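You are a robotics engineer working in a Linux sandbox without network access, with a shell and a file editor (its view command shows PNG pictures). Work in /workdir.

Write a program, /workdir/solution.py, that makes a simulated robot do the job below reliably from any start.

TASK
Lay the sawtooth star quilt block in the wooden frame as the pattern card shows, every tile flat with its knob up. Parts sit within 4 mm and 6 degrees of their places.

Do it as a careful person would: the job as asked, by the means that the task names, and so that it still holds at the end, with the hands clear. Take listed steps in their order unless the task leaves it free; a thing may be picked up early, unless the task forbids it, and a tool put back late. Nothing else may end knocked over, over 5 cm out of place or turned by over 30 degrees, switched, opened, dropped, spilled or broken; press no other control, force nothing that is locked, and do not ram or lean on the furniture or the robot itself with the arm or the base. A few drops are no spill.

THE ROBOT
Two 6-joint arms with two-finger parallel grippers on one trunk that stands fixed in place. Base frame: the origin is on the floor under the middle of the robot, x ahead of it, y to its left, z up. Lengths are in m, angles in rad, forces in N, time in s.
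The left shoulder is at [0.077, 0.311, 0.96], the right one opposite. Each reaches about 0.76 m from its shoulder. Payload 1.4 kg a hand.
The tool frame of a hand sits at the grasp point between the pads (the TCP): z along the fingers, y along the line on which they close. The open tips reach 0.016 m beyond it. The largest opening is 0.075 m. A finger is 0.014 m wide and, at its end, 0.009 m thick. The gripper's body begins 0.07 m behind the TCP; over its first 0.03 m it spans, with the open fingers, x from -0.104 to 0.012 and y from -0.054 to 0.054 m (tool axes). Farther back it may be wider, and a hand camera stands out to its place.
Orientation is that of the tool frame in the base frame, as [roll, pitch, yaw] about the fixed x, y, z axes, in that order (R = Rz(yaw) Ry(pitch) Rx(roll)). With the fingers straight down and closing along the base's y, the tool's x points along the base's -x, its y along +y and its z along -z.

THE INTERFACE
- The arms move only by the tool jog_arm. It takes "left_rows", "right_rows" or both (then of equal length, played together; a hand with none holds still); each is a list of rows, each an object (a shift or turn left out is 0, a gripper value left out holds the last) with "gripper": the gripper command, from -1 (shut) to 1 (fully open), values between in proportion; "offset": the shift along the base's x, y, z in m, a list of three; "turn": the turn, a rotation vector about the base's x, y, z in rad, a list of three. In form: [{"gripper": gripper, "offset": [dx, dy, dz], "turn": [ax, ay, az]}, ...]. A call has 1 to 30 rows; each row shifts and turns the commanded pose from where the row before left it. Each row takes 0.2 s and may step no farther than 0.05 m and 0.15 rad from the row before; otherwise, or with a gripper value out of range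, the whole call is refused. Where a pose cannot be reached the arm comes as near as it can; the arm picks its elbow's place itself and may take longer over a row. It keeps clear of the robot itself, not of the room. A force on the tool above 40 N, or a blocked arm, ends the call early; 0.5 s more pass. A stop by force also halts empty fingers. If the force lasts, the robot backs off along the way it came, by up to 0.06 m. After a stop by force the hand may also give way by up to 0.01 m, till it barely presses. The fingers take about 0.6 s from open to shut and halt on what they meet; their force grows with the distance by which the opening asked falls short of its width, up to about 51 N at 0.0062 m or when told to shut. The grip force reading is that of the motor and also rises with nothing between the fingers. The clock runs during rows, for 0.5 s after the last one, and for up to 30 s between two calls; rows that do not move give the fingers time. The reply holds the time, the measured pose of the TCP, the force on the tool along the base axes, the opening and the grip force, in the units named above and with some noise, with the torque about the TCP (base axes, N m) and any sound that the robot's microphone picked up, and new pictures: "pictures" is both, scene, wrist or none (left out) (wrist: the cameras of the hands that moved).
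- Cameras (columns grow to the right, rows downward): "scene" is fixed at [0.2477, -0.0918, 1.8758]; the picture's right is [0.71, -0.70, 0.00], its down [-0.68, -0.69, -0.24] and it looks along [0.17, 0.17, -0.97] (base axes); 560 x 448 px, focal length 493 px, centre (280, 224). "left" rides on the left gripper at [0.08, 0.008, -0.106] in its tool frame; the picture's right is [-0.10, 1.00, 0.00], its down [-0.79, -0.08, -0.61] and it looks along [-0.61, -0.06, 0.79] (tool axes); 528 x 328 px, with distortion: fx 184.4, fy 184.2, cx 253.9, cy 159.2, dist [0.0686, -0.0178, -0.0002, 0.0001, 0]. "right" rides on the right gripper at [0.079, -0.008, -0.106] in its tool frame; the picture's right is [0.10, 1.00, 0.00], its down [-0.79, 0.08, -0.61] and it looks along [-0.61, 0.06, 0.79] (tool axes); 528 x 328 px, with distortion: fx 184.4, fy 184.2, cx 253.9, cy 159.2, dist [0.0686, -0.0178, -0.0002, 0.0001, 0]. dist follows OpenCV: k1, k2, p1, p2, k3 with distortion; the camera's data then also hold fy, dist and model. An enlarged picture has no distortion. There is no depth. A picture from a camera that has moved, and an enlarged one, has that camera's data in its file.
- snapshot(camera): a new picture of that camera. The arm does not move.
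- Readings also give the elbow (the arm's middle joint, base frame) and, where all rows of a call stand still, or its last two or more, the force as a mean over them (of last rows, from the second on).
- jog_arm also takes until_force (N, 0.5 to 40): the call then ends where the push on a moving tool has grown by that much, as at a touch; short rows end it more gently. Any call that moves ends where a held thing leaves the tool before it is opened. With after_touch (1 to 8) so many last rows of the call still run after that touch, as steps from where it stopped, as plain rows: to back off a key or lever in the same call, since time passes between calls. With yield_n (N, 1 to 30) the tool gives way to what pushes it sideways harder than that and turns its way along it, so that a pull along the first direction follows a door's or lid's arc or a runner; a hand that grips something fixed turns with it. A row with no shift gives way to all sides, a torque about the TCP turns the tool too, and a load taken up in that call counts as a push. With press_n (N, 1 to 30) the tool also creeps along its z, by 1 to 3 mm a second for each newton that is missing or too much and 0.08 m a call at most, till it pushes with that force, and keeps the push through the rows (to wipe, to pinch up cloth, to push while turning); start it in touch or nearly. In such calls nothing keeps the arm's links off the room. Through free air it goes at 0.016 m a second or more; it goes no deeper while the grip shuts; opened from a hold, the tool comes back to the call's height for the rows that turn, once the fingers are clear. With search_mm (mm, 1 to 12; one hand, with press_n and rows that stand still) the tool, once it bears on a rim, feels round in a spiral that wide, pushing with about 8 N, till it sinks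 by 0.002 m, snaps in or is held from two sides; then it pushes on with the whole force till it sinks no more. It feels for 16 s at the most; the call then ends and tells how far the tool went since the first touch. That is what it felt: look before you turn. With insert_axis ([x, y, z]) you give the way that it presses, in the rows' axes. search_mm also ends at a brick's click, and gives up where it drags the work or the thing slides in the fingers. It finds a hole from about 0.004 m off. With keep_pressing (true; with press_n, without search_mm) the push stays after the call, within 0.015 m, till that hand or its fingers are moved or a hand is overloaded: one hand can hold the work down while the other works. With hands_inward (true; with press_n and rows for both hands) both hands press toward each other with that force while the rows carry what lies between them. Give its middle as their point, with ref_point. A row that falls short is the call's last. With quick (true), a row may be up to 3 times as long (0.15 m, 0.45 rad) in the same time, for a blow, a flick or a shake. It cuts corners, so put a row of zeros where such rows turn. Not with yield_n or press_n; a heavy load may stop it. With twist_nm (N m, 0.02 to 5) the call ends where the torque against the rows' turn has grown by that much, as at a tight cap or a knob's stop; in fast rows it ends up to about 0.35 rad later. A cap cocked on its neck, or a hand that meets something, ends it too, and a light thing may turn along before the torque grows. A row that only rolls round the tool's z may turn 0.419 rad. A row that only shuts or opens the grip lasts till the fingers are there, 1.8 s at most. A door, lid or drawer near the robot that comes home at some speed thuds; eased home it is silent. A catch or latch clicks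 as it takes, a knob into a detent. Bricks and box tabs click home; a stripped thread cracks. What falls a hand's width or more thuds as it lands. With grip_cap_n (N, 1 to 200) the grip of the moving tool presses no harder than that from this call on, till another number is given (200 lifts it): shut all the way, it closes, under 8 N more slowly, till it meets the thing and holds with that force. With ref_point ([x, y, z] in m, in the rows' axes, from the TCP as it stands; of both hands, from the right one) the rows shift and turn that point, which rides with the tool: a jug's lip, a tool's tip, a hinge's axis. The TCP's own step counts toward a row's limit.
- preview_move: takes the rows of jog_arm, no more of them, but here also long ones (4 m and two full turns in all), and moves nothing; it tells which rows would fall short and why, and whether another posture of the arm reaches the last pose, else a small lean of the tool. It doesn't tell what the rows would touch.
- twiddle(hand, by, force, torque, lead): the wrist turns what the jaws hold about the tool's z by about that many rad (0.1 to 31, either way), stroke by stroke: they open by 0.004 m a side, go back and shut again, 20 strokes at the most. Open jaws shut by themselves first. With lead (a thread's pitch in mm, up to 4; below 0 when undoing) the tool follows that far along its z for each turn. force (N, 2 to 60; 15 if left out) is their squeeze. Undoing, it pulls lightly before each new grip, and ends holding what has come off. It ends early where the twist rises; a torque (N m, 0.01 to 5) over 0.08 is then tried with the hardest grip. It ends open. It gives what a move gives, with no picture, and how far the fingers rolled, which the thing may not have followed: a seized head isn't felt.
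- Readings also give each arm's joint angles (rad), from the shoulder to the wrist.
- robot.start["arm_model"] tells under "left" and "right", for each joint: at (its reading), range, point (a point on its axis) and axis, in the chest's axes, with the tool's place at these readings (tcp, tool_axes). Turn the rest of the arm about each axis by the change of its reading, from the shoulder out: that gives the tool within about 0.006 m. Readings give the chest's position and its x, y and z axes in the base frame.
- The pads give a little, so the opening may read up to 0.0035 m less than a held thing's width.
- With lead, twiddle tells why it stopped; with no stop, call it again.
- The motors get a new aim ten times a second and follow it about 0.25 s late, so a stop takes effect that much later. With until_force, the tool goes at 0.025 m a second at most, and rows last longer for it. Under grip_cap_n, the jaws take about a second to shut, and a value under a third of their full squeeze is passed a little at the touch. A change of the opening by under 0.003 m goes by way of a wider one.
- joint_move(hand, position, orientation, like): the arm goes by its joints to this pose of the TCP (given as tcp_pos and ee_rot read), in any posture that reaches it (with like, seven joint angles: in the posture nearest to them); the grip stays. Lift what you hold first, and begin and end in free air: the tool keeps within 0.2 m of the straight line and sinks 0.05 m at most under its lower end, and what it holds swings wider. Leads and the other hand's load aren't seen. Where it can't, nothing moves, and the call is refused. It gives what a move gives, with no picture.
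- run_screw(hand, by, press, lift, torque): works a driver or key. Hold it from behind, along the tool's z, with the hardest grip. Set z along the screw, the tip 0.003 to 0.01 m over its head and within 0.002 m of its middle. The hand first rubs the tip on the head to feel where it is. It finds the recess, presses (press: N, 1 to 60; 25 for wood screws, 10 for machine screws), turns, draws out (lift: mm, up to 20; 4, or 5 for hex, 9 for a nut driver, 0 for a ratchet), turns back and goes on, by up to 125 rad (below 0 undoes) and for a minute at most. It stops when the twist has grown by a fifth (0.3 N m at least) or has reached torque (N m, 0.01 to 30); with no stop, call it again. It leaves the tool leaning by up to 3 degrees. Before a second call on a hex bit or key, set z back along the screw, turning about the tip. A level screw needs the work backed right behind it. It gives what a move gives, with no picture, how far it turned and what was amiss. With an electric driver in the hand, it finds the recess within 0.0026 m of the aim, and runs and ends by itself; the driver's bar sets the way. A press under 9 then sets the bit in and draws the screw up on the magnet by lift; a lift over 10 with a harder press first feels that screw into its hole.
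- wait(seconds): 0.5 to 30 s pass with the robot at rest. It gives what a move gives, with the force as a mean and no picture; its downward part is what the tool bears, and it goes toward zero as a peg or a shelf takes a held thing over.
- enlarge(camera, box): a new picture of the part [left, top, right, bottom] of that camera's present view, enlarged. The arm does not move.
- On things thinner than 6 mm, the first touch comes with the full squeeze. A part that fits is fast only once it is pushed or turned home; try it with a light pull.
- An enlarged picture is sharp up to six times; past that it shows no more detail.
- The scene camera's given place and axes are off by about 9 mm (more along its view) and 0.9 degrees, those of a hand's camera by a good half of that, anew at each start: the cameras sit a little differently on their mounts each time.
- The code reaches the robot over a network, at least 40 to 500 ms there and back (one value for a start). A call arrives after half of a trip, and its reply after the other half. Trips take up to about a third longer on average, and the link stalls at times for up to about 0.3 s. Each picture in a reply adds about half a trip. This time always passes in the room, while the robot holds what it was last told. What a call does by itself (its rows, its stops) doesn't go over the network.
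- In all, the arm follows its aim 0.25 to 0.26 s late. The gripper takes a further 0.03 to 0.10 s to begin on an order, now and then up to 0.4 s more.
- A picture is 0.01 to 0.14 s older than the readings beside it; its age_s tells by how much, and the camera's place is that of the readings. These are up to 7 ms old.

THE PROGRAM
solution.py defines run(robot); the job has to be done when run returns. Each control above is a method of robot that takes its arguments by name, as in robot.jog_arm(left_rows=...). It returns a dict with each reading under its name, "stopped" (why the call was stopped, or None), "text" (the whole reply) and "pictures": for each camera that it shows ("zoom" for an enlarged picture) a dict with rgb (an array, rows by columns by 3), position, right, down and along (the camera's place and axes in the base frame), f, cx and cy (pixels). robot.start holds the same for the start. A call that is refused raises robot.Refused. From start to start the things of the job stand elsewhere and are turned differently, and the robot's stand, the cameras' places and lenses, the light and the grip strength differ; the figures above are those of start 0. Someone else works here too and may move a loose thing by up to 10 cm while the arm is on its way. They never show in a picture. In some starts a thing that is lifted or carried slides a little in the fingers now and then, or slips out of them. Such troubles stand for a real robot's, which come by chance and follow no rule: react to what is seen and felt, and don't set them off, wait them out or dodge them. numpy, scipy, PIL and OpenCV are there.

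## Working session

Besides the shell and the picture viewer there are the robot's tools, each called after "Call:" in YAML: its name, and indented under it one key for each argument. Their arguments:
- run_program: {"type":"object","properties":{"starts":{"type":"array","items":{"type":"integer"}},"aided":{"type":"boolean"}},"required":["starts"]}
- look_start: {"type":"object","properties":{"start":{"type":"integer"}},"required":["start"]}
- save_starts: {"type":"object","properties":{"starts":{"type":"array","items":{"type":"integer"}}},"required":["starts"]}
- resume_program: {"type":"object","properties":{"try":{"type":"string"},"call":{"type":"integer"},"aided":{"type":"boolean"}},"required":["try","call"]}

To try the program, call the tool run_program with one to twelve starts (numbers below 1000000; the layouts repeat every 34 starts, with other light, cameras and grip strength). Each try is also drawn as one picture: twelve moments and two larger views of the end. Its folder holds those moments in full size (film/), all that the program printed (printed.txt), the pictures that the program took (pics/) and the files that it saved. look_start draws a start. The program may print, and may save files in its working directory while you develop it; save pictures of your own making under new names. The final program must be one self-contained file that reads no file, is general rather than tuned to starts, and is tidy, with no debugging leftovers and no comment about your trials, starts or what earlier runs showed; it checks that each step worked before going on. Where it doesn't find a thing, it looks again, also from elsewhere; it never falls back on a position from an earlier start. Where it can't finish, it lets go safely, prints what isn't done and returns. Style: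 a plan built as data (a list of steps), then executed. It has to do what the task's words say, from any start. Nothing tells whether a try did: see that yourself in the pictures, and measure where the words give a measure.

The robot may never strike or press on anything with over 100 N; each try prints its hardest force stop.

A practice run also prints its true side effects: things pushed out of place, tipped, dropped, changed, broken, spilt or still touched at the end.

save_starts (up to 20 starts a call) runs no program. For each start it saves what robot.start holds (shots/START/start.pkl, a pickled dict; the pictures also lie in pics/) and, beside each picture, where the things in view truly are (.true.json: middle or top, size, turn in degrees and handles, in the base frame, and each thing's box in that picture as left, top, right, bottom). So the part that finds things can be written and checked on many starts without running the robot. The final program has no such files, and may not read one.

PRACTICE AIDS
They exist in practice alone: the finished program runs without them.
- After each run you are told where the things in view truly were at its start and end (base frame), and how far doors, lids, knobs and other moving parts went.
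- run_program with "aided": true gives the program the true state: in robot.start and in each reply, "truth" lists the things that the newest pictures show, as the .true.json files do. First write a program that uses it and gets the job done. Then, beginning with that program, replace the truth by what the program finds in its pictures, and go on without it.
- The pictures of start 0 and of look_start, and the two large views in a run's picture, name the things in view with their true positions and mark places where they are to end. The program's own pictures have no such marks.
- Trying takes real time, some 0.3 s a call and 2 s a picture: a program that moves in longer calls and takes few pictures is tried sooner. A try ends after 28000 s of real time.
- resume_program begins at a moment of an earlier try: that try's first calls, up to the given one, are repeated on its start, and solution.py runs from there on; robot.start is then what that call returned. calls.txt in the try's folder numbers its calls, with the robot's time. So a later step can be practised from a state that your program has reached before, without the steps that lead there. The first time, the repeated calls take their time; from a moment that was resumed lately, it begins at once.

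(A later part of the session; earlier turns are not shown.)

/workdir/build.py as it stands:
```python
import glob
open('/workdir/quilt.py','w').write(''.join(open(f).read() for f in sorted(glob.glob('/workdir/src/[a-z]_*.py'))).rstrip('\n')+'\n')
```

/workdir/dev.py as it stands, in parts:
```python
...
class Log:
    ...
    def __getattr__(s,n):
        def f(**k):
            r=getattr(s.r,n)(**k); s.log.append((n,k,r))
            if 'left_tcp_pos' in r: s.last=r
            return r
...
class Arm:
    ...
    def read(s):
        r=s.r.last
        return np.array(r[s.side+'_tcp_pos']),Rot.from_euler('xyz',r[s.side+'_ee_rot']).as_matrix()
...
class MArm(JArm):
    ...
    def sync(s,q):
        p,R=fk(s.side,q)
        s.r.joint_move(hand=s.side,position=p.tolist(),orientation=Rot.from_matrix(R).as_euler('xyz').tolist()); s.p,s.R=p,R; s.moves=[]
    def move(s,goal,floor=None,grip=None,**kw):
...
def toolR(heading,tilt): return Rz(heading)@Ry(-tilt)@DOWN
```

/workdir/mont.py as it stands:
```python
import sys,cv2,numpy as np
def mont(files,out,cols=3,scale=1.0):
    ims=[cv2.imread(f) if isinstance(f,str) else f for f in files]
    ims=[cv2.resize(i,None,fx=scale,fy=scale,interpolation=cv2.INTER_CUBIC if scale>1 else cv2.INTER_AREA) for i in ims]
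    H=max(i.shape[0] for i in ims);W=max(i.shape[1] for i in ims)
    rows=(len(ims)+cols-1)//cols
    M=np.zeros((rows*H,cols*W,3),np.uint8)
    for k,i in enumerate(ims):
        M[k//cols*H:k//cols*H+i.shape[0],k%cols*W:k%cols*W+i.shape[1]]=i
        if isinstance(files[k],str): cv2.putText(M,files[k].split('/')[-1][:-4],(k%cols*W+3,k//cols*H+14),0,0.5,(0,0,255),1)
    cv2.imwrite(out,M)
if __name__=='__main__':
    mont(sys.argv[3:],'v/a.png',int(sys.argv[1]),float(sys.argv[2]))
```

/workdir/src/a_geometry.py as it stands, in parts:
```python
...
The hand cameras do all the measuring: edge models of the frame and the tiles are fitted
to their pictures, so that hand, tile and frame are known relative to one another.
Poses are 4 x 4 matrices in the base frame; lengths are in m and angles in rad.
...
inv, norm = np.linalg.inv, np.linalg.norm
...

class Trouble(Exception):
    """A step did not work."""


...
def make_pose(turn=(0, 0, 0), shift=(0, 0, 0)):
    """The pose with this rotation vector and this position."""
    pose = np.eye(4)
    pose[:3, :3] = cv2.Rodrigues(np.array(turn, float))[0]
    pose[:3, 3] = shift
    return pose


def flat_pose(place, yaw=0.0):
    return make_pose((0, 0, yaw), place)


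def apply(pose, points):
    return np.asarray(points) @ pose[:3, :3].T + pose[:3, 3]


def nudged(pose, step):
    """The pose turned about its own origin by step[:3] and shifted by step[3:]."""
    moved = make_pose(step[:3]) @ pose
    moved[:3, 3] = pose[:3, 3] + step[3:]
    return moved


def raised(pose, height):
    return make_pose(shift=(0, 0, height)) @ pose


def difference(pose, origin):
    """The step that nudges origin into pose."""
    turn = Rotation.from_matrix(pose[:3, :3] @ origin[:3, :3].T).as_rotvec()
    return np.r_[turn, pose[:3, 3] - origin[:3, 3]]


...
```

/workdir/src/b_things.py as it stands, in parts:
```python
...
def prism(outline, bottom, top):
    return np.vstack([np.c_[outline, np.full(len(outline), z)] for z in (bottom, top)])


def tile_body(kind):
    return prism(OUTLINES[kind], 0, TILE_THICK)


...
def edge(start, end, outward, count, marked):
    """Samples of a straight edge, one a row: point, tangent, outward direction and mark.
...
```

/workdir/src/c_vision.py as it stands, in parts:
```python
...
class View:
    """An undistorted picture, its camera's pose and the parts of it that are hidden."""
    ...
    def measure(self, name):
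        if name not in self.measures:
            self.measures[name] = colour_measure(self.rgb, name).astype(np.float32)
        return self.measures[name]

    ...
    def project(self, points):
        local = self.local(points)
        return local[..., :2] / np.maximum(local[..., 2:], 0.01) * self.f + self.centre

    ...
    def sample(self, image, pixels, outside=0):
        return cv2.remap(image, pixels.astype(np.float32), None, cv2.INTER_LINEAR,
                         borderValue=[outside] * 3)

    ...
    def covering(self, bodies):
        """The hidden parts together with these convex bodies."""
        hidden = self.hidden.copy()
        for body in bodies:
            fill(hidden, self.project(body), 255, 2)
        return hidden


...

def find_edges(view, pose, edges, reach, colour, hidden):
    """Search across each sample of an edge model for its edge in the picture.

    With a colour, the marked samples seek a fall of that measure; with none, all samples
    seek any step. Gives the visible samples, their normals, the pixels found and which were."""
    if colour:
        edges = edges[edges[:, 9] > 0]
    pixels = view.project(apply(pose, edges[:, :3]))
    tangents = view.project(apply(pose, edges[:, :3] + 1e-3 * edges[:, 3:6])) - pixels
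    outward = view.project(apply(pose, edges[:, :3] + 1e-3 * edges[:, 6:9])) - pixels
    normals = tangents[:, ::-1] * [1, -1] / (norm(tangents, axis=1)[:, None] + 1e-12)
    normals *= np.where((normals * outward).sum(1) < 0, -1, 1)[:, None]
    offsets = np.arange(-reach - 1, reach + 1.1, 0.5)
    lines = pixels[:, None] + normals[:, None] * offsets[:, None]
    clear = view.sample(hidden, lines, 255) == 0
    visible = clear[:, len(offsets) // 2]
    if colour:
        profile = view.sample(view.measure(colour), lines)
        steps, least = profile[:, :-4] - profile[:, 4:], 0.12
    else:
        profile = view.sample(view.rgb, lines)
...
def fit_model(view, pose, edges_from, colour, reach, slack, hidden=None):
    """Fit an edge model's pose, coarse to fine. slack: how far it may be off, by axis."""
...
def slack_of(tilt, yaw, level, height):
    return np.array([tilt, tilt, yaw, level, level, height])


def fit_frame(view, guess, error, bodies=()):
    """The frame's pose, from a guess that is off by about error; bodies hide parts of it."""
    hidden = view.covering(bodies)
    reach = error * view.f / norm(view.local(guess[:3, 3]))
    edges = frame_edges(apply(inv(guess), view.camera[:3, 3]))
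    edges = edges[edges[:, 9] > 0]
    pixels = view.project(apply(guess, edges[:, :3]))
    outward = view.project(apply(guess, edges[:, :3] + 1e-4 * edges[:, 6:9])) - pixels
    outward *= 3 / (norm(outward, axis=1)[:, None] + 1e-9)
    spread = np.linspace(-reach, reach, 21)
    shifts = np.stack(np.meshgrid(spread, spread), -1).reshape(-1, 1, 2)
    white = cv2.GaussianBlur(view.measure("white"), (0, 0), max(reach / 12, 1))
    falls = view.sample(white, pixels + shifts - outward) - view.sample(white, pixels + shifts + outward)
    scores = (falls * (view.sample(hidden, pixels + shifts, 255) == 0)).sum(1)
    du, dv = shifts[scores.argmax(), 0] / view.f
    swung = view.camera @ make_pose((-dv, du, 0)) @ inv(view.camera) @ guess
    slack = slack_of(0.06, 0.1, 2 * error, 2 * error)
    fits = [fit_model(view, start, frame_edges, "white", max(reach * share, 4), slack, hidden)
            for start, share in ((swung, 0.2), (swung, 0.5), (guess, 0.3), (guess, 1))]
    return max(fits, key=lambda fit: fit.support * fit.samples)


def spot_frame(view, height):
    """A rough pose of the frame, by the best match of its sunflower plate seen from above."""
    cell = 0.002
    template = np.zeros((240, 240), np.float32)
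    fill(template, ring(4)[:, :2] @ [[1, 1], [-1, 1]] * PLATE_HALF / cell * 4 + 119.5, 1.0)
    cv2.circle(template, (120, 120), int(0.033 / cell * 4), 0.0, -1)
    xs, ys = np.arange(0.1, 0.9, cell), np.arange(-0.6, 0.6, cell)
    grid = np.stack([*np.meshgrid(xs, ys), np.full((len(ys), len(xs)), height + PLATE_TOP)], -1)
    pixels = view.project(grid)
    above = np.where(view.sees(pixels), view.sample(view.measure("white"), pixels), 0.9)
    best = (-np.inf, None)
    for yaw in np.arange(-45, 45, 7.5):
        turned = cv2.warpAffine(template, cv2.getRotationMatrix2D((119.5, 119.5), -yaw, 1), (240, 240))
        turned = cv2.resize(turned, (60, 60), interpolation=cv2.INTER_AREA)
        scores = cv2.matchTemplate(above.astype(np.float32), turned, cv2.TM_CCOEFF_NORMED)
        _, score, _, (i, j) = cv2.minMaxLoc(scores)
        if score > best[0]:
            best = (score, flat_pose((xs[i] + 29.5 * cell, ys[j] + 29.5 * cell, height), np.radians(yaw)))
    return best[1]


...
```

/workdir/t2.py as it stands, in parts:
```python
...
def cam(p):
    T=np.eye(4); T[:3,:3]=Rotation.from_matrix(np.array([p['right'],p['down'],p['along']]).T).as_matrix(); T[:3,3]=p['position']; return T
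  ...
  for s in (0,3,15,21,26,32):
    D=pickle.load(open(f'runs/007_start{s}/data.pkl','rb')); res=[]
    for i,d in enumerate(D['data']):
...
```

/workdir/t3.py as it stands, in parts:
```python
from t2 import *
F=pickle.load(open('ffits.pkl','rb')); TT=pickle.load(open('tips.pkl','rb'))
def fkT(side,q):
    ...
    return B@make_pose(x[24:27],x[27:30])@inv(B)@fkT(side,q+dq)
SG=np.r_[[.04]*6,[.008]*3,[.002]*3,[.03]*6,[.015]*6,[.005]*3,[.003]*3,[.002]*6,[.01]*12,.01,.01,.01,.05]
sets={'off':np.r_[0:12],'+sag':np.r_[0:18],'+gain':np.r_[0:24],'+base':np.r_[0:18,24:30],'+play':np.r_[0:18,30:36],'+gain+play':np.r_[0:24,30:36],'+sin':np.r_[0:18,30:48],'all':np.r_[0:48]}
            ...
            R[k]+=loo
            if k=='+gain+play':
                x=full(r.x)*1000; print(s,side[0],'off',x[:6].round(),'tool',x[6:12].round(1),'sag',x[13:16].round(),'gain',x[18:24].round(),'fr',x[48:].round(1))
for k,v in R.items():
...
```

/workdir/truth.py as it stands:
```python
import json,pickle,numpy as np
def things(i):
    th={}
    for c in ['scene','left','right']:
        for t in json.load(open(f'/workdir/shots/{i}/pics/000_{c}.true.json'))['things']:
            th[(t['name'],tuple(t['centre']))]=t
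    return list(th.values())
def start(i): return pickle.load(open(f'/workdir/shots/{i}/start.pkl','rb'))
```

```bash
cd /workdir && python3 - <<'E'
s=open('t3.py').read()
s=s.replace("[.005]*3,[.003]*3,[.002]*6,[.01]*12,.01,.01,.01,.05]","[.02]*3,[.01]*3,[.002]*6,[.01]*12,.0004,.0004,.0002,.005]")
s=s.replace("if k=='+gain+play':","if k=='+base':").replace("'gain',x[18:24].round(),'fr',x[48:].round(1))","'base',x[24:30].round(1)); print('     ',(norm(r.fun[:6*len(O)].reshape(-1,6)[:,3:],axis=1)*.8).round(1),[round(f.support,2) for d,f in O])")
open('t3b.py','w').write(s)
E
python3 t3b.py
```

```text
3 l off [  3. -46.  15.  31. -27.   5.] tool [-0.8 -0.7  0.5  1.6 -0.4 -2.4] sag [27. -9.  4.] base [20.8 -1.2  0.7  7.9  0.6 -5.8]
      [0.8 1.4 0.8 1.  1.  0.8 0.7 0.7 1.2 1.2 0.7] [0.98, 0.94, 0.85, 0.93, 0.92, 0.81, 0.85, 0.88, 0.96, 0.87, 0.85]
3 r off [ -7.  40. -14.   3.  10.  36.] tool [ 1.6 -2.9  2.2  2.  -1.1 -2.5] sag [-10.   6.  18.] base [ -3.3 -26.   -1.7  -4.3  -2.3   0.2]
      [1.1 1.5 1.4 0.3 1.4 0.9 0.7 1.6 1.8 0.7 0.6] [0.97, 0.93, 1.0, 0.91, 0.91, 0.92, 0.72, 0.83, 0.98, 0.99, 0.78]
15 l off [ -4. -47.  16.  46.  11. -23.] tool [ 4.5 -1.  -0.5  1.  -0.6 -3.5] sag [24.  7. 13.] base [16.9  0.8 -1.  13.1 -0.6 -7.3]
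      [0.9 1.2 1.2 0.5 1.2 0.8 0.7 1.  0.6 1.3 1.3] [0.99, 0.96, 0.99, 0.97, 0.98, 0.93, 1.0, 0.86, 0.9, 0.99, 0.95]
15 r off [ 10.  10. -12.   2.  -2. -38.] tool [11.5  0.6 -1.3 -0.1 -0.3 -2.7] sag [-10.   3. -11.] base [-21.4 -22.2   2.4  -0.6  -3.2  -4.8]
      [3.4 2.9 1.3 2.3 2.6 1.2 1.3 1.4 2.6 1.3 2.8] [0.88, 0.92, 0.98, 0.84, 0.98, 0.99, 0.8, 0.98, 1.0, 0.99, 0.99]
21 l off [ 16. -16.  -9.  45. -37.   2.] tool [ 4.6 -4.6  0.2  1.3 -0.2 -0.8] sag [11.  1. 21.] base [23.9 -4.6  3.9  4.6 -0.9 -3.6]
      [1.2 1.  1.  1.  2.3 1.2 0.9 1.5 2.  0.5 0.9] [0.99, 0.95, 0.92, 0.9, 0.86, 0.89, 0.84, 0.99, 0.89, 0.79, 0.96]
21 r off [  0. -21.  -0. -23.  -0.  19.] tool [ 0.3 -1.   0.9  0.8 -0.3 -1.2] sag [19.  2. 13.] base [-7.9 -5.4  0.1 -7.4 -0.4 -2.4]
      [0.5 1.2 1.3 0.4 0.7 0.6 1.1 0.5 0.9 2.4 0.7] [0.98, 0.95, 0.77, 0.99, 0.99, 0.99, 0.94, 0.97, 0.96, 0.96, 0.99]
32 l off [ -4. -58.  35.  37.   4. -18.] tool [ 1.9  1.  -1.   0.5  0.4 -2.1] sag [ 27. -33.  29.] base [23.1  9.5 -0.9 13.4 -1.  -4.3]
      [1.  1.5 1.6 1.2 0.7 0.9 1.6 1.8 1.  2.  1.1] [0.97, 0.94, 0.8, 0.91, 0.98, 0.89, 0.94, 0.99, 1.0, 0.77, 0.94]
32 r off [ -8. -18.   1. -25.  25.  17.] tool [-4.8 -2.1  1.2  0.9 -0.7 -2.1] sag [ 20. -21.  11.] base [-6.  -5.1 -2.  -9.9 -0.6 -4.6]
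      [0.9 0.8 0.8 1.6 1.4 0.2 0.7 0.6 0.9 1.7] [0.96, 0.93, 0.97, 0.87, 0.9, 0.96, 0.86, 0.94, 0.72, 0.97]
off [0.51 0.59 0.41] [2.54 1.95 2.36] [1.43 1.08 0.79]
+sag [0.5  0.57 0.41] [2.63 1.89 2.45] [1.37 0.95 0.88]
+gain [0.5  0.57 0.58] [3.19 1.6  2.61] [1.05 0.97 0.8 ]
+base [0.43 0.44 0.42] [1.99 1.25 1.32] [0.92 0.8  0.54]
+play [0.48 0.56 0.39] [2.55 2.03 2.65] [1.48 0.89 1.01]
+gain+play [0.47 0.55 0.55] [3.15 1.61 2.66] [1.2  0.9  0.95]
+sin [0.45 0.56 0.56] [3.04 1.59 2.73] [1.04 0.85 0.94]
all [0.45 0.45 0.38] [1.79 1.08 1.38] [0.58 0.66 0.7 ]
```

```bash
cd /workdir
cat > t8.py <<'E'
import truth,numpy as np
for i in range(34):
    T=truth.things(i); f=[t for t in T if 'frame' in t['name']]
    r=sorted([(min(np.hypot(t['centre'][0]-.06,t['centre'][1]-s*.3) for s in(1,-1)),t['name'][:2],t['centre'],t['tilt']) for t in T if 'tile' in t['name']])[::-1]
    print(i,f[0]['centre'][:2] if f else None,len(r),' '.join(f"{a:.3f}{n}({c[0]:.2f},{c[1]:.2f})" for a,n,c,t in r if a>.665), '| min %.2f xmin %.3f'%(r[-1][0],min(c[0] for a,n,c,t in r)))
E
python3 t8.py
```

```text
0 [0.42, 0.06] 15  | min 0.26 xmin 0.309
1 [0.47, -0.14] 15 0.675la(0.68,-0.04) | min 0.24 xmin 0.301
2 [0.37, -0.09] 15  | min 0.18 xmin 0.234
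3 [0.42, 0.01] 15  | min 0.22 xmin 0.257
4 [0.42, -0.04] 15 0.670sm(0.67,-0.02) | min 0.23 xmin 0.269
5 [0.37, -0.09] 15  | min 0.21 xmin 0.249
6 [0.42, -0.19] 15  | min 0.28 xmin 0.294
7 [0.42, -0.04] 15  | min 0.22 xmin 0.270
8 [0.42, -0.09] 15  | min 0.21 xmin 0.267
9 [0.47, 0.01] 15 0.674la(0.73,0.37) | min 0.28 xmin 0.317
10 [0.409, -0.044] 15  | min 0.26 xmin 0.300
11 [0.47, -0.19] 15  | min 0.31 xmin 0.332
12 [0.41, -0.091] 15  | min 0.26 xmin 0.287
13 [0.52, -0.09] 15 0.719la(0.72,-0.01) 0.706la(0.77,-0.28) 0.700sm(0.74,0.14) | min 0.32 xmin 0.372
14 [0.418, -0.091] 15 0.666sm(0.66,-0.00) | min 0.34 xmin 0.374
15 [0.42, 0.01] 15  | min 0.20 xmin 0.248
16 [0.37, -0.04] 15  | min 0.18 xmin 0.196
17 [0.368, -0.043] 15  | min 0.23 xmin 0.261
18 [0.47, -0.04] 15 0.694la(0.69,-0.01) 0.680sm(0.74,0.31) | min 0.28 xmin 0.337
19 [0.47, -0.09] 15  | min 0.24 xmin 0.293
20 [0.47, -0.19] 15  | min 0.31 xmin 0.321
21 [0.47, -0.04] 15 0.677la(0.68,0.02) | min 0.25 xmin 0.308
22 [0.47, -0.09] 15  | min 0.30 xmin 0.356
23 [0.52, -0.09] 15 0.708sm(0.75,0.16) 0.693sm(0.75,-0.21) 0.665sq(0.69,-0.10) | min 0.34 xmin 0.367
24 [0.47, -0.14] 15 0.688sm(0.71,0.08) | min 0.27 xmin 0.328
25 [0.47, -0.04] 15 0.674la(0.73,0.22) | min 0.27 xmin 0.316
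26 [0.52, -0.09] 15 0.719la(0.73,0.05) 0.715sq(0.77,-0.26) 0.714sm(0.75,-0.12) 0.690sm(0.74,-0.42) | min 0.32 xmin 0.353
27 [0.366, -0.04] 15  | min 0.20 xmin 0.242
28 [0.42, -0.14] 15  | min 0.25 xmin 0.251
29 [0.47, -0.04] 15 0.714la(0.77,0.24) | min 0.30 xmin 0.352
30 [0.47, -0.09] 15  | min 0.30 xmin 0.329
31 [0.52, -0.19] 15 0.703sm(0.75,-0.19) 0.701sm(0.75,-0.42) 0.698sq(0.76,-0.33) | min 0.36 xmin 0.359
32 [0.37, 0.01] 15  | min 0.20 xmin 0.214
33 [0.42, -0.04] 15  | min 0.23 xmin 0.266
```

```bash
cd /workdir && cat > src/d_arm.py <<'E'
# ---------------------------------------------------------------- the arms

# Joints, from the trunk out: swing, shoulder, elbow, wrist pitch, wrist yaw, wrist roll.
ROOTS = {"left": np.array([0.06, 0.3, 0.96]), "right": np.array([0.06, -0.3, 0.96])}
OUTWARD = {"left": 1, "right": -1}
SHOULDER_OUT, UPPER_ARM, FOREARM, WRIST, STRAIGHT = 0.02, 0.264, 0.2522, 0.074, 0.2402
WRIST_TO_TCP = np.array([0.044, 0.0, 0.1663])
LOWER = np.array([-2.3, -1.3, STRAIGHT + 0.1, -1.46, -1.4, -1.96])
UPPER = np.array([2.3, 1.98, 2.85, 1.46, 1.4, 1.96])
SHOULDER = 1

# A joint at rest sticks until its aim is farther off than its friction band. A brief pulse
# of the aim past a threshold moves it by a share of the excess; the first two need two rows.
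BAND = np.array([0.007, 0.029, 0.017, 0.021, 0.017, 0.016])
BAND_MIDDLE = np.array([0, -0.003, -0.004, 0, 0, 0])
PULSE_THRESHOLD = np.array([0.009, 0.038, 0.028, 0.029, 0.026, 0.024])
PULSE_SHARE = np.array([0.8, 1.1, 0.5, 0.4, 0.35, 0.5])
PULSE_SCATTER = np.array([0.003, 0.0025, 0.003, 0.0012, 0.0015, 0.0015])
PULSE_LONG = np.array([1, 1, 0, 0, 0, 0])
PULSE_LIMIT = 0.022

# The hand, in the tool frame. A finger: (z, x of its far edge, thickness), from the tip back.
FINGER = [(0.016, -0.0061, 0.0027), (-0.01, -0.0254, 0.0074), (-0.07, -0.07, 0.027)]
FINGER_NEAR = 0.0061
PALM = prism(np.array([[-0.104, -0.054], [0.012, -0.054], [0.012, 0.054], [-0.104, 0.054]]), -0.1, -0.07)
CAMERA = np.array([[x, y, z] for x, z in ((0.097, -0.093), (0.111, -0.111)) for y in (-0.03, 0, 0.03)])
WIDEST = 0.075


def hand_pose(place, heading, lean):
    """The fingers point down and, by lean, toward heading; the camera is behind them."""
    return flat_pose(place, heading) @ make_pose((0, np.pi - lean, 0))


def forward(side, joints):
    swing, upper, elbow, pitch, yaw, roll = joints
    angles = np.array([upper, upper + elbow - STRAIGHT, upper + elbow + pitch])
    links = np.array([UPPER_ARM, FOREARM, WRIST])
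    wrist = (SHOULDER_OUT + links @ np.sin(angles), 0, links @ np.cos(angles))
    return (flat_pose(ROOTS[side], swing) @ make_pose((0, angles[2], 0), wrist) @ make_pose((-yaw, 0, 0))
            @ make_pose((0, 0, roll)) @ make_pose(shift=WRIST_TO_TCP))


def inverse(side, hands):
    """The joints for one or many poses; out of reach, the elbow is bent the wrong way."""
    axes = hands[..., :3, :3]
    x, y, z = np.moveaxis(hands[..., :3, 3] - axes @ WRIST_TO_TCP - ROOTS[side], -1, 0)
    swing = np.arctan2(y, x)
    cos, sin = np.cos(swing)[..., None], np.sin(swing)[..., None]
    ahead, left = cos * axes[..., 0, :] + sin * axes[..., 1, :], cos * axes[..., 1, :] - sin * axes[..., 0, :]
    down = np.arctan2(ahead[..., 2], axes[..., 2, 2]) % (2 * np.pi)
    out, z = np.hypot(x, y) - SHOULDER_OUT - WRIST * np.sin(down), z - WRIST * np.cos(down)
    stretch = (out ** 2 + z ** 2 - UPPER_ARM ** 2 - FOREARM ** 2) / (2 * UPPER_ARM * FOREARM)
    bend = np.arccos(np.clip(stretch, -1, 1)) - np.maximum(stretch - 1, 0)
    upper = np.arctan2(out, z) - np.arctan2(FOREARM * np.sin(bend), UPPER_ARM + FOREARM * np.cos(bend))
    return np.stack([swing, upper, bend + STRAIGHT, down - upper - bend - STRAIGHT,
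                     np.arcsin(np.clip(left[..., 2], -1, 1)), np.arctan2(left[..., 0], left[..., 1])], -1)


def gravity_levers(joints):
    """Roughly how the arm's weight bears on each joint."""
    upper, elbow, pitch = np.moveaxis(joints[..., 1:4], -1, 0)
    hand = 0.15 * np.sin(upper + elbow + pitch)
    fore = hand + 0.38 * np.sin(upper + elbow - STRAIGHT)
    return np.stack([0 * hand, fore + 0.53 * np.sin(upper), fore, hand, 0 * hand, 0 * hand], -1)


def finger_bodies(width):
    """Convex pieces of both fingers, in the tool frame."""
    slices = [[(x, width / 2 + y, z) for x in (far, FINGER_NEAR) for y in (0, thick)] for z, far, thick in FINGER]
    return [np.array(slices[i] + slices[i + 1]) * [1, sign, 1] for i in (0, 1) for sign in (1, -1)]


def finger_edges(width):
    """The outline of the open fingers as their own camera sees it."""
    (tip, far, thick), (back, back_far, back_thick) = FINGER[:2]
    corners = np.array([(back_far, 0, back), (far, 0, tip), (FINGER_NEAR, 0, tip), (FINGER_NEAR, thick, tip),
                        (FINGER_NEAR, back_thick, back)]) + [0, width / 2, 0]
    inward = np.array([(0, 1, 0), (0, 1, 0), (0, 0, -1), (0, -1, 0)])
    return np.vstack([edge(corners[i] * mirror, corners[i + 1] * mirror, inward[i] * mirror, count, 1)
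                      for mirror in ([1, 1, 1], [1, -1, 1]) for i, count in enumerate((20, 10, 4, 20))])


class Calibration:
    """A Kalman filter over the small errors of both arms and over the frame's pose."""

    ARM_SPREAD = np.repeat([0.035, 0.025, 0.007, 0.0015, 0.015, 0.006], [6, 6, 3, 3, 3, 3])
    PARTS = {"left": slice(0, 24), "right": slice(24, 48)}
    NOISE = np.repeat([0.006, 0.0012], 3)

    def __init__(self):
        self.state = np.r_[np.zeros(48), 0.45, 0.0, 0.75, 0.0]
        self.covariance = np.diag(np.r_[self.ARM_SPREAD, self.ARM_SPREAD, 0.3, 0.3, 0.02, 1.0] ** 2)

    def errors(self, side, state=None):
        """An arm's joint offsets, its sag, and the misplacement of its tool and of its root."""
        own = (self.state if state is None else state)[self.PARTS[side]]
        root = make_pose(own[18:21], own[21:] + ROOTS[side]) @ make_pose(shift=-ROOTS[side])
        return own[:6], own[6:12], make_pose(own[12:15], own[15:18]), root

    def hand(self, side, joints, state=None):
        """Where the hand truly is when the joints read so."""
        offsets, sag, tool, root = self.errors(side, state)
        return root @ forward(side, joints + offsets + sag * gravity_levers(joints)) @ tool

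    def joints(self, side, hands):
        offsets, sag, tool, root = self.errors(side)
        joints = inverse(side, inv(root) @ hands @ inv(tool)) - offsets
        return joints - sag * gravity_levers(joints)

    def frame(self, state=None):
        *place, yaw = (self.state if state is None else state)[48:]
        return flat_pose(place, yaw)

    def learn(self, side, joints, view, fit):
        """Take in one sight of the frame."""
        seen = inv(view.hand) @ fit.pose

        def miss(state):
            return difference(self.hand(side, joints, state) @ seen, self.frame(state))

        error = miss(self.state)
        slopes = np.array([miss(self.state + step) - error for step in np.eye(52) * 1e-6]).T / 1e-6
        noise = np.diag(self.NOISE ** 2) + 4 * inv(fit.information)
        wander = [0.001, 0.001, 0, 0.006]
        spread = slopes @ self.covariance @ slopes.T + noise
        if error @ np.linalg.solve(spread, error) > 30:
            wander = [0.1, 0.1, 0, 0.5]
        self.covariance[48:, 48:] += np.diag(np.square(wander))
        gain = self.covariance @ slopes.T @ inv(slopes @ self.covariance @ slopes.T + noise)
        self.state = self.state - gain @ error
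        self.covariance = self.covariance - gain @ slopes @ self.covariance


class Link:
    """The robot, with its newest readings."""

    def __init__(self, robot):
        self.robot, self.readings = robot, robot.start

    def call(self, control, **arguments):
        try:
            reply = getattr(self.robot, control)(**arguments)
        except self.robot.Refused as refusal:
            raise Trouble(f"{control} was refused: {refusal}") from None
        if "left_tcp_pos" in reply:
            self.readings = reply
        return reply


def camera_pose(picture):
    axes = np.array([picture["right"], picture["down"], picture["along"]]).T
    return make_pose(Rotation.from_matrix(axes).as_rotvec(), picture["position"])


class Arm:
    """One arm: moves that allow for its joints' friction, its gripper and its camera."""

    def __init__(self, link, side, calibration):
        self.link, self.side, self.calibration = link, side, calibration
        picture = link.readings["pictures"][side]
        self.mount = inv(self.read_pose()) @ camera_pose(picture)
        self.lens, self.picture_size = picture, picture["rgb"].shape[1::-1]
        self.aim = None                 # the commanded joints, while they are known
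        self.thresholds = np.array([PULSE_THRESHOLD] * 2)
        self.tile = self.grip = None    # the held tile and its pose in the tool frame

    def read_pose(self):
        turn = Rotation.from_euler("xyz", self.link.readings[f"{self.side}_ee_rot"])
        return make_pose(turn.as_rotvec(), self.link.readings[f"{self.side}_tcp_pos"])

    @property
    def joints(self):
        return inverse(self.side, self.read_pose())

    @property
    def hand(self):
        return self.calibration.hand(self.side, self.joints)

    @property
    def width(self):
        return self.link.readings[f"{self.side}_gripper_width"]

    def joints_for(self, hand):
        return np.clip(self.calibration.joints(self.side, hand), LOWER - 0.03, UPPER + 0.03)

    def jacobian(self, point):
        """How a pose that rides with the tool moves with each joint."""
        joints, here = self.joints, self.hand @ point
        return np.array([difference(self.calibration.hand(self.side, joints + step) @ point, here)
                         for step in np.eye(6) * 1e-5]).T / 1e-5

    def take_command(self):
        """Give the arm an absolute aim where it stands; rows only count from the last aim."""
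        aim = self.joints + BAND_MIDDLE
        pose = forward(self.side, aim)
        self.link.call("joint_move", hand=self.side, position=pose[:3, 3].tolist(),
                       orientation=Rotation.from_matrix(pose[:3, :3]).as_euler("xyz").tolist(),
                       like=list(self.link.readings[f"{self.side}_joint angles"]))
        self.aim = aim

    def send(self, aims, width=None):
        """Play joint aims, a row each. Tells why the robot stopped, if it did."""
        if self.aim is None:
            self.take_command()
        rows = []
        for aim in aims:
            whole = difference(forward(self.side, aim), forward(self.side, self.aim))
            parts = int(max(norm(whole[:3]) / 0.146, norm(whole[3:]) / 0.049)) + 1
            poses = [forward(self.side, joints) for joints in np.linspace(self.aim, aim, parts + 1)]
            for step in map(difference, poses[1:], poses):
                rows.append({"turn": step[:3].tolist(), "offset": step[3:].tolist()})
            self.aim = aim
        if width is not None:
            rows[0]["gripper"] = 2 * width / WIDEST - 1
        aim, self.aim = self.aim, None
        for first in range(0, len(rows), 30):
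            stopped = self.link.call("jog_arm", **{f"{self.side}_rows": rows[first:first + 30]})["stopped"]
            if stopped:
                dbg("STOP", self.side, stopped, self.link.readings["text"][:200])  #D
                return stopped
        self.aim = aim
        return None

    def set_width(self, width):
        self.send([self.joints + BAND_MIDDLE] * 3, width)

    def follow(self, path, width=None, pace=1.0):
        """Move through a finely spaced joint path, each aim led by the joint's friction."""
        poses = [forward(self.side, joints) for joints in path]
        steps = np.array(list(map(difference, poses[1:], poses)))
        lengths = np.maximum(norm(steps[:, :3], axis=1) / 0.11, norm(steps[:, 3:], axis=1) / 0.036) / pace
        lengths = np.r_[0, np.cumsum(lengths + 1e-9)]
        speeds = np.array([0.5] + [1] * int(np.ceil(max(lengths[-1] - 1.35, 0))) + [0.6, 0.25])
        marks = np.cumsum(speeds) / speeds.sum() * lengths[-1]
        rows = np.array([np.interp(marks, lengths, joint) for joint in path.T]).T
        leads = BAND * np.clip(np.diff(rows, axis=0, prepend=path[:1]) / 0.0003, -1, 1)
        aims = rows + BAND_MIDDLE + leads
        stopped = self.send([*aims, aims[-1]], width)
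        record("moves", side=self.side, start=path[0], goal=path[-1], lead=leads[-1], aim=aims[-1], q=self.joints, stopped=stopped, last=rows[-1] - rows[-2])  #D
        if stopped and norm(difference(self.read_pose(), poses[-1])[3:]) > 0.02:
            raise Trouble(f"the {self.side} arm was stopped: {stopped}")

    def straight(self, start, end):
        """The joint path on which the hand goes straight between two poses."""
        step = difference(end, start)
        return self.joints_for(np.array([nudged(start, step * share) for share in np.linspace(0, 1, 9)]))

    def slide(self, hand, width=None):
        """A short, slow, straight move."""
        path = self.straight(self.hand, hand)
        self.follow(np.vstack([self.joints, path[1:]]), width, 0.5)

    def lowest(self, hand):
        bodies = [*finger_bodies(self.width)[:2], PALM, CAMERA]
        if self.tile:
            bodies.append(apply(self.grip, tile_body(self.tile.kind)))
        return apply(hand, np.vstack(bodies))[:, 2].min()

    def travel(self, hand, clearance, width=None):
        """Go up to where all of the hand is above clearance, across, and down to a pose."""
        def above(pose):
            return raised(pose, max(clearance - self.lowest(pose), 0))

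        up, down = self.straight(self.hand, above(self.hand)), self.straight(above(hand), hand)
        across = np.linspace(up[-1], down[0], 40)
        for joints in across[1:-1]:
            for _ in range(3):
                lack = clearance - self.lowest(self.calibration.hand(self.side, joints))
                joints[SHOULDER] -= max(lack, 0) / 0.45
        self.follow(np.vstack([self.joints, up[1:], across, down]), width)

    def pulse(self, step):
        """Turn the joints by a few milliradians each, and learn their thresholds from it."""
        step = step / max(1, abs(step).max() / PULSE_LIMIT)
        start, which = self.joints, ((step > 0).astype(int), np.arange(6))
        swing = np.sign(step) * self.thresholds[which] + step / PULSE_SHARE
        middle = start + BAND_MIDDLE
        self.send([middle, middle + swing * PULSE_LONG, middle + swing, middle])
        short = (step - (self.joints - start)) * np.sign(step) / PULSE_SHARE
        self.thresholds[which] += np.clip(0.5 * short, -0.004, 0.004)
        self.thresholds = np.clip(self.thresholds, 0.4 * PULSE_THRESHOLD, PULSE_THRESHOLD + 0.025)
        record("pulses", side=self.side, start=start, step=step, swing=swing, got=self.joints - start)  #D

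    def trim(self, point, goal, weights, pulses=4):
        """Pulse a pose that rides with the tool toward goal, till its weighted error is under 1.

        Each pulse uses the set of joints that promises the least error, their scatter included."""
        for _ in range(pulses):
            error = weights @ difference(goal, self.hand @ point)
            if norm(error) < 1:
                break
            slopes = weights @ self.jacobian(point)
            options = []
            for used in np.ndindex(*[2] * 6):
                part = slopes * used
                step = np.linalg.solve(part.T @ part + np.eye(6) / 0.04 ** 2, part.T @ error)
                cost = norm(error - part @ step) ** 2 + norm(part * PULSE_SCATTER) ** 2 + norm(step / 0.04) ** 2
                options.append((cost, step))
            step = min(options, key=lambda option: option[0])[1]
            if not step.any():
                break
            self.pulse(step)

    def look(self, toward=None, span=None):
        """A picture: the whole, or a part span pixels wide about a place in the tool frame."""
        size = np.array(self.picture_size)
        box = [0, 0, *size.tolist()]
        if toward is not None:
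            local = apply(inv(self.mount), toward)
            middle = local[:2] / max(local[2], 0.01) * self.lens["f"] + [self.lens["cx"], self.lens["cy"]]
            part = size * np.clip(span / size[0], 1 / 6, 1)
            corner = np.clip(middle - part / 2, 0, size - part)
            box = np.r_[corner, corner + part].astype(int).tolist()
        picture = self.link.call("enlarge", camera=self.side, box=box)["pictures"]["zoom"]
        hand = self.hand
        mount = inv(self.read_pose()) @ camera_pose(picture)
        mount[:3, 3] = self.mount[:3, 3]
        view = View(picture, hand @ mount, hand)
        view.hidden = view.covering([apply(hand, body) for body in [*finger_bodies(self.width), PALM]])
        record("views", side=self.side, q=self.joints, width=self.width, picture=picture, camera=view.camera, hand=hand, grip=self.grip, frame=self.calibration.frame(), time=self.link.readings["time_s"])  #D
        return view

    def look_at(self, place, size):
        """A picture of about this size around a place."""
        toward = apply(inv(self.hand), place)
        return self.look(toward, size * self.lens["f"] / apply(inv(self.mount), toward)[2])

    def find_fingers(self):
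        """Correct the camera's place on the hand by where it sees the open fingers."""
        view = self.look((0, 0, 0.005), 200)
        edges = finger_edges(self.width)
        slack = np.repeat([0.004, 0.02], 3)
        fit = fit_dark_on_pale(view, view.hand, lambda eye: edges, 0.016, slack, 0 * view.hidden)
        dbg("fingers", self.side, fit.support, 1000 * (inv(view.hand) @ fit.pose)[:3, 3])  #D
        if fit.support < 0.8:
            return False
        self.mount[:3, 3] -= (inv(view.hand) @ fit.pose)[:3, 3]
        return True


E
python3 - <<'E'
s=open('/workdir/src/c_vision.py').read()
a=s.index("def fit_frame("); b=s.index("def spot_frame(")
s=s[:a]+'''def fit_dark_on_pale(view, guess, edges_from, error, slack, hidden):
    """Fit a model whose marked edges are falls of whiteness, from a guess off by about error."""
    reach = error * view.f / norm(view.local(guess[:3, 3]))
    edges = edges_from(apply(inv(guess), view.camera[:3, 3]))
    edges = edges[edges[:, 9] > 0]
    pixels, outward = across_edges(view, guess, edges)
    spread = np.linspace(-reach, reach, 25)
    shifts = np.stack(np.meshgrid(spread, spread), -1).reshape(-1, 1, 2)
    white = cv2.GaussianBlur(view.measure("white"), (0, 0), max(reach / 14, 1))
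    falls = view.sample(white, pixels + shifts - 3 * outward) - view.sample(white, pixels + shifts + 3 * outward)
    scores = (falls * (view.sample(hidden, pixels + shifts, 255) == 0)).sum(1)
    shift = view.camera[:3, :2] @ shifts[scores.argmax(), 0] * view.local(guess[:3, 3])[2] / view.f
    shifted = nudged(guess, np.r_[0, 0, 0, shift])
    fits = [fit_model(view, start, edges_from, "white", max(reach * share, 4), slack, hidden)
            for start, share in ((shifted, 0.2), (shifted, 0.5), (guess, 0.3), (guess, 1))]
    return max(fits, key=lambda fit: fit.support * fit.samples)


def fit_frame(view, guess, error, bodies=()):
    """The frame's pose; the bodies hide parts of it."""
    slack = slack_of(0.04, 0.1, 2 * error, 2 * error)
    return fit_dark_on_pale(view, guess, frame_edges, error, slack, view.covering(bodies))


'''+s[b:]
s=s.replace('''def find_edges(view''','''def across_edges(view, pose, edges):
    """The pixels of an edge model's samples and their outward normals in the picture."""
    pixels = view.project(apply(pose, edges[:, :3]))
    tangents = view.project(apply(pose, edges[:, :3] + 1e-3 * edges[:, 3:6])) - pixels
    outward = view.project(apply(pose, edges[:, :3] + 1e-3 * edges[:, 6:9])) - pixels
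    normals = tangents[:, ::-1] * [1, -1] / (norm(tangents, axis=1)[:, None] + 1e-12)
    return pixels, normals * np.where((normals * outward).sum(1) < 0, -1, 1)[:, None]


def find_edges(view''')
a=s.index("    pixels = view.project(apply(pose, edges[:, :3]))",s.index("def find_edges(")); b=s.index("    offsets = np.arange(-reach")
s=s[:a]+"    pixels, normals = across_edges(view, pose, edges)\n"+s[b:]
open('/workdir/src/c_vision.py','w').write(s)
s=open('/workdir/src/a_geometry.py').read()
s=s.replace('''class Trouble(''','''import sys; sys.path.insert(0, "/workdir"); from debug import dbg, record, save  #D


class Trouble(''')
open('/workdir/src/a_geometry.py','w').write(s)
E
cat > debug.py <<'E'
import numpy as np,pickle,cv2
LOG={}; TEXT=[]; CLOCK=[lambda:0]
def fmt(a):
    if isinstance(a,np.ndarray): return np.array2string(a,precision=2,suppress_small=True,max_line_width=300)
    if isinstance(a,(float,np.floating)): return f'{a:.3f}'
    return str(a)
def dbg(*a):
    line=f"{CLOCK[0]():6.1f} v{len(LOG.get('views',[]))-1} "+' '.join(map(fmt,a))
    with open('dbg.txt','a') as f: f.write(line+'\n')
def record(kind,**k):
    if 'picture' in k:
        p=dict(k['picture']); p['png']=cv2.imencode('.jpg',p.pop('rgb'),[cv2.IMWRITE_JPEG_QUALITY,98,cv2.IMWRITE_JPEG_SAMPLING_FACTOR,cv2.IMWRITE_JPEG_SAMPLING_FACTOR_444])[1]; k['picture']=p
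    LOG.setdefault(kind,[]).append(k)
def save(): pickle.dump(LOG,open('log.pkl','wb'))
E
python3 build.py; cat > t9.py <<'E'
from t2 import *
TT=pickle.load(open('tips.pkl','rb'))
q=np.array([.3,.8,1.2,.9,.2,-.7]); p,R=dev.fk('left',q); print(abs(forward('left',q)[:3,:3]-R).max(),abs(forward('left',q)[:3,3]-p).max(),abs(inverse('left',forward('left',q))-q).max(),abs(hand_pose((0,0,0),.4,.3)[:3,:3]-dev.toolR(.4,.3)).max())
ims=[]
for n,s in enumerate((0,3,15,21,26,32)):
    D=pickle.load(open(f'runs/007_start{s}/data.pkl','rb'))
    for m,d in enumerate([d for d in D['data'] if d['tag']=='open']):
        v=View(d['pic'],cam(d['pic']),hand(d)); E=finger_edges(d['width'])
        f=fit_dark_on_pale(v,v.hand,lambda e:E,.016,np.repeat([.004,.02],3),v.hidden); G=inv(v.hand)@f.pose
        print(round(f.support,2),G[:3,3]*1000-TT[2*n+m]*1000,np.degrees(difference(G,np.eye(4))[:3]))
        if s in (0,15) and m==0:
            for e in [e for e in D['data'] if e.get('side')==d['side'] and e['tag'] in('survey','open','frame')][1:4]:
                v=View(e['pic'],cam(e['pic']),hand(e)); h=v.covering([apply(v.hand@G,b) for b in finger_bodies(e['width'])+[PALM]])
                im=e['pic']['rgb'][...,::-1].copy(); im[h>0,2]=160; ims.append(im)
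mont(ims,'v/a.png',3)
E
python3 t9.py
```

```text
4.440892098500626e-16 0.0 3.3306690738754696e-16 1.1102230246251565e-16
0.95 [-0.02 -0.09  0.21] [0.08 0.04 0.06]
0.93 [-0.48  0.09  1.02] [ 0.12  0.02 -0.14]
0.98 [ 0.02 -0.01  0.06] [-0.12 -0.04 -0.  ]
0.91 [ 0.25  0.05 -0.42] [-0.05  0.03  0.01]
0.93 [-0.19  0.15  0.4 ] [ 0.1   0.03 -0.28]
0.97 [-0.36  0.01  0.87] [-0.31  0.07  0.25]
0.94 [-0.14 -0.05  0.31] [-0.02  0.12  0.01]
0.97 [-0.07 -0.05  0.11] [-0.14  0.    0.25]
0.95 [-0.16 -0.01  0.5 ] [ 0.21  0.01 -0.23]
0.98 [-0.41  0.09  0.84] [ 0.09  0.07 -0.07]
0.94 [-0.07 -0.05  0.25] [-0.29  0.07  0.3 ]
0.95 [ 0.04  0.04 -0.15] [ 0.05  0.04 -0.02]
```

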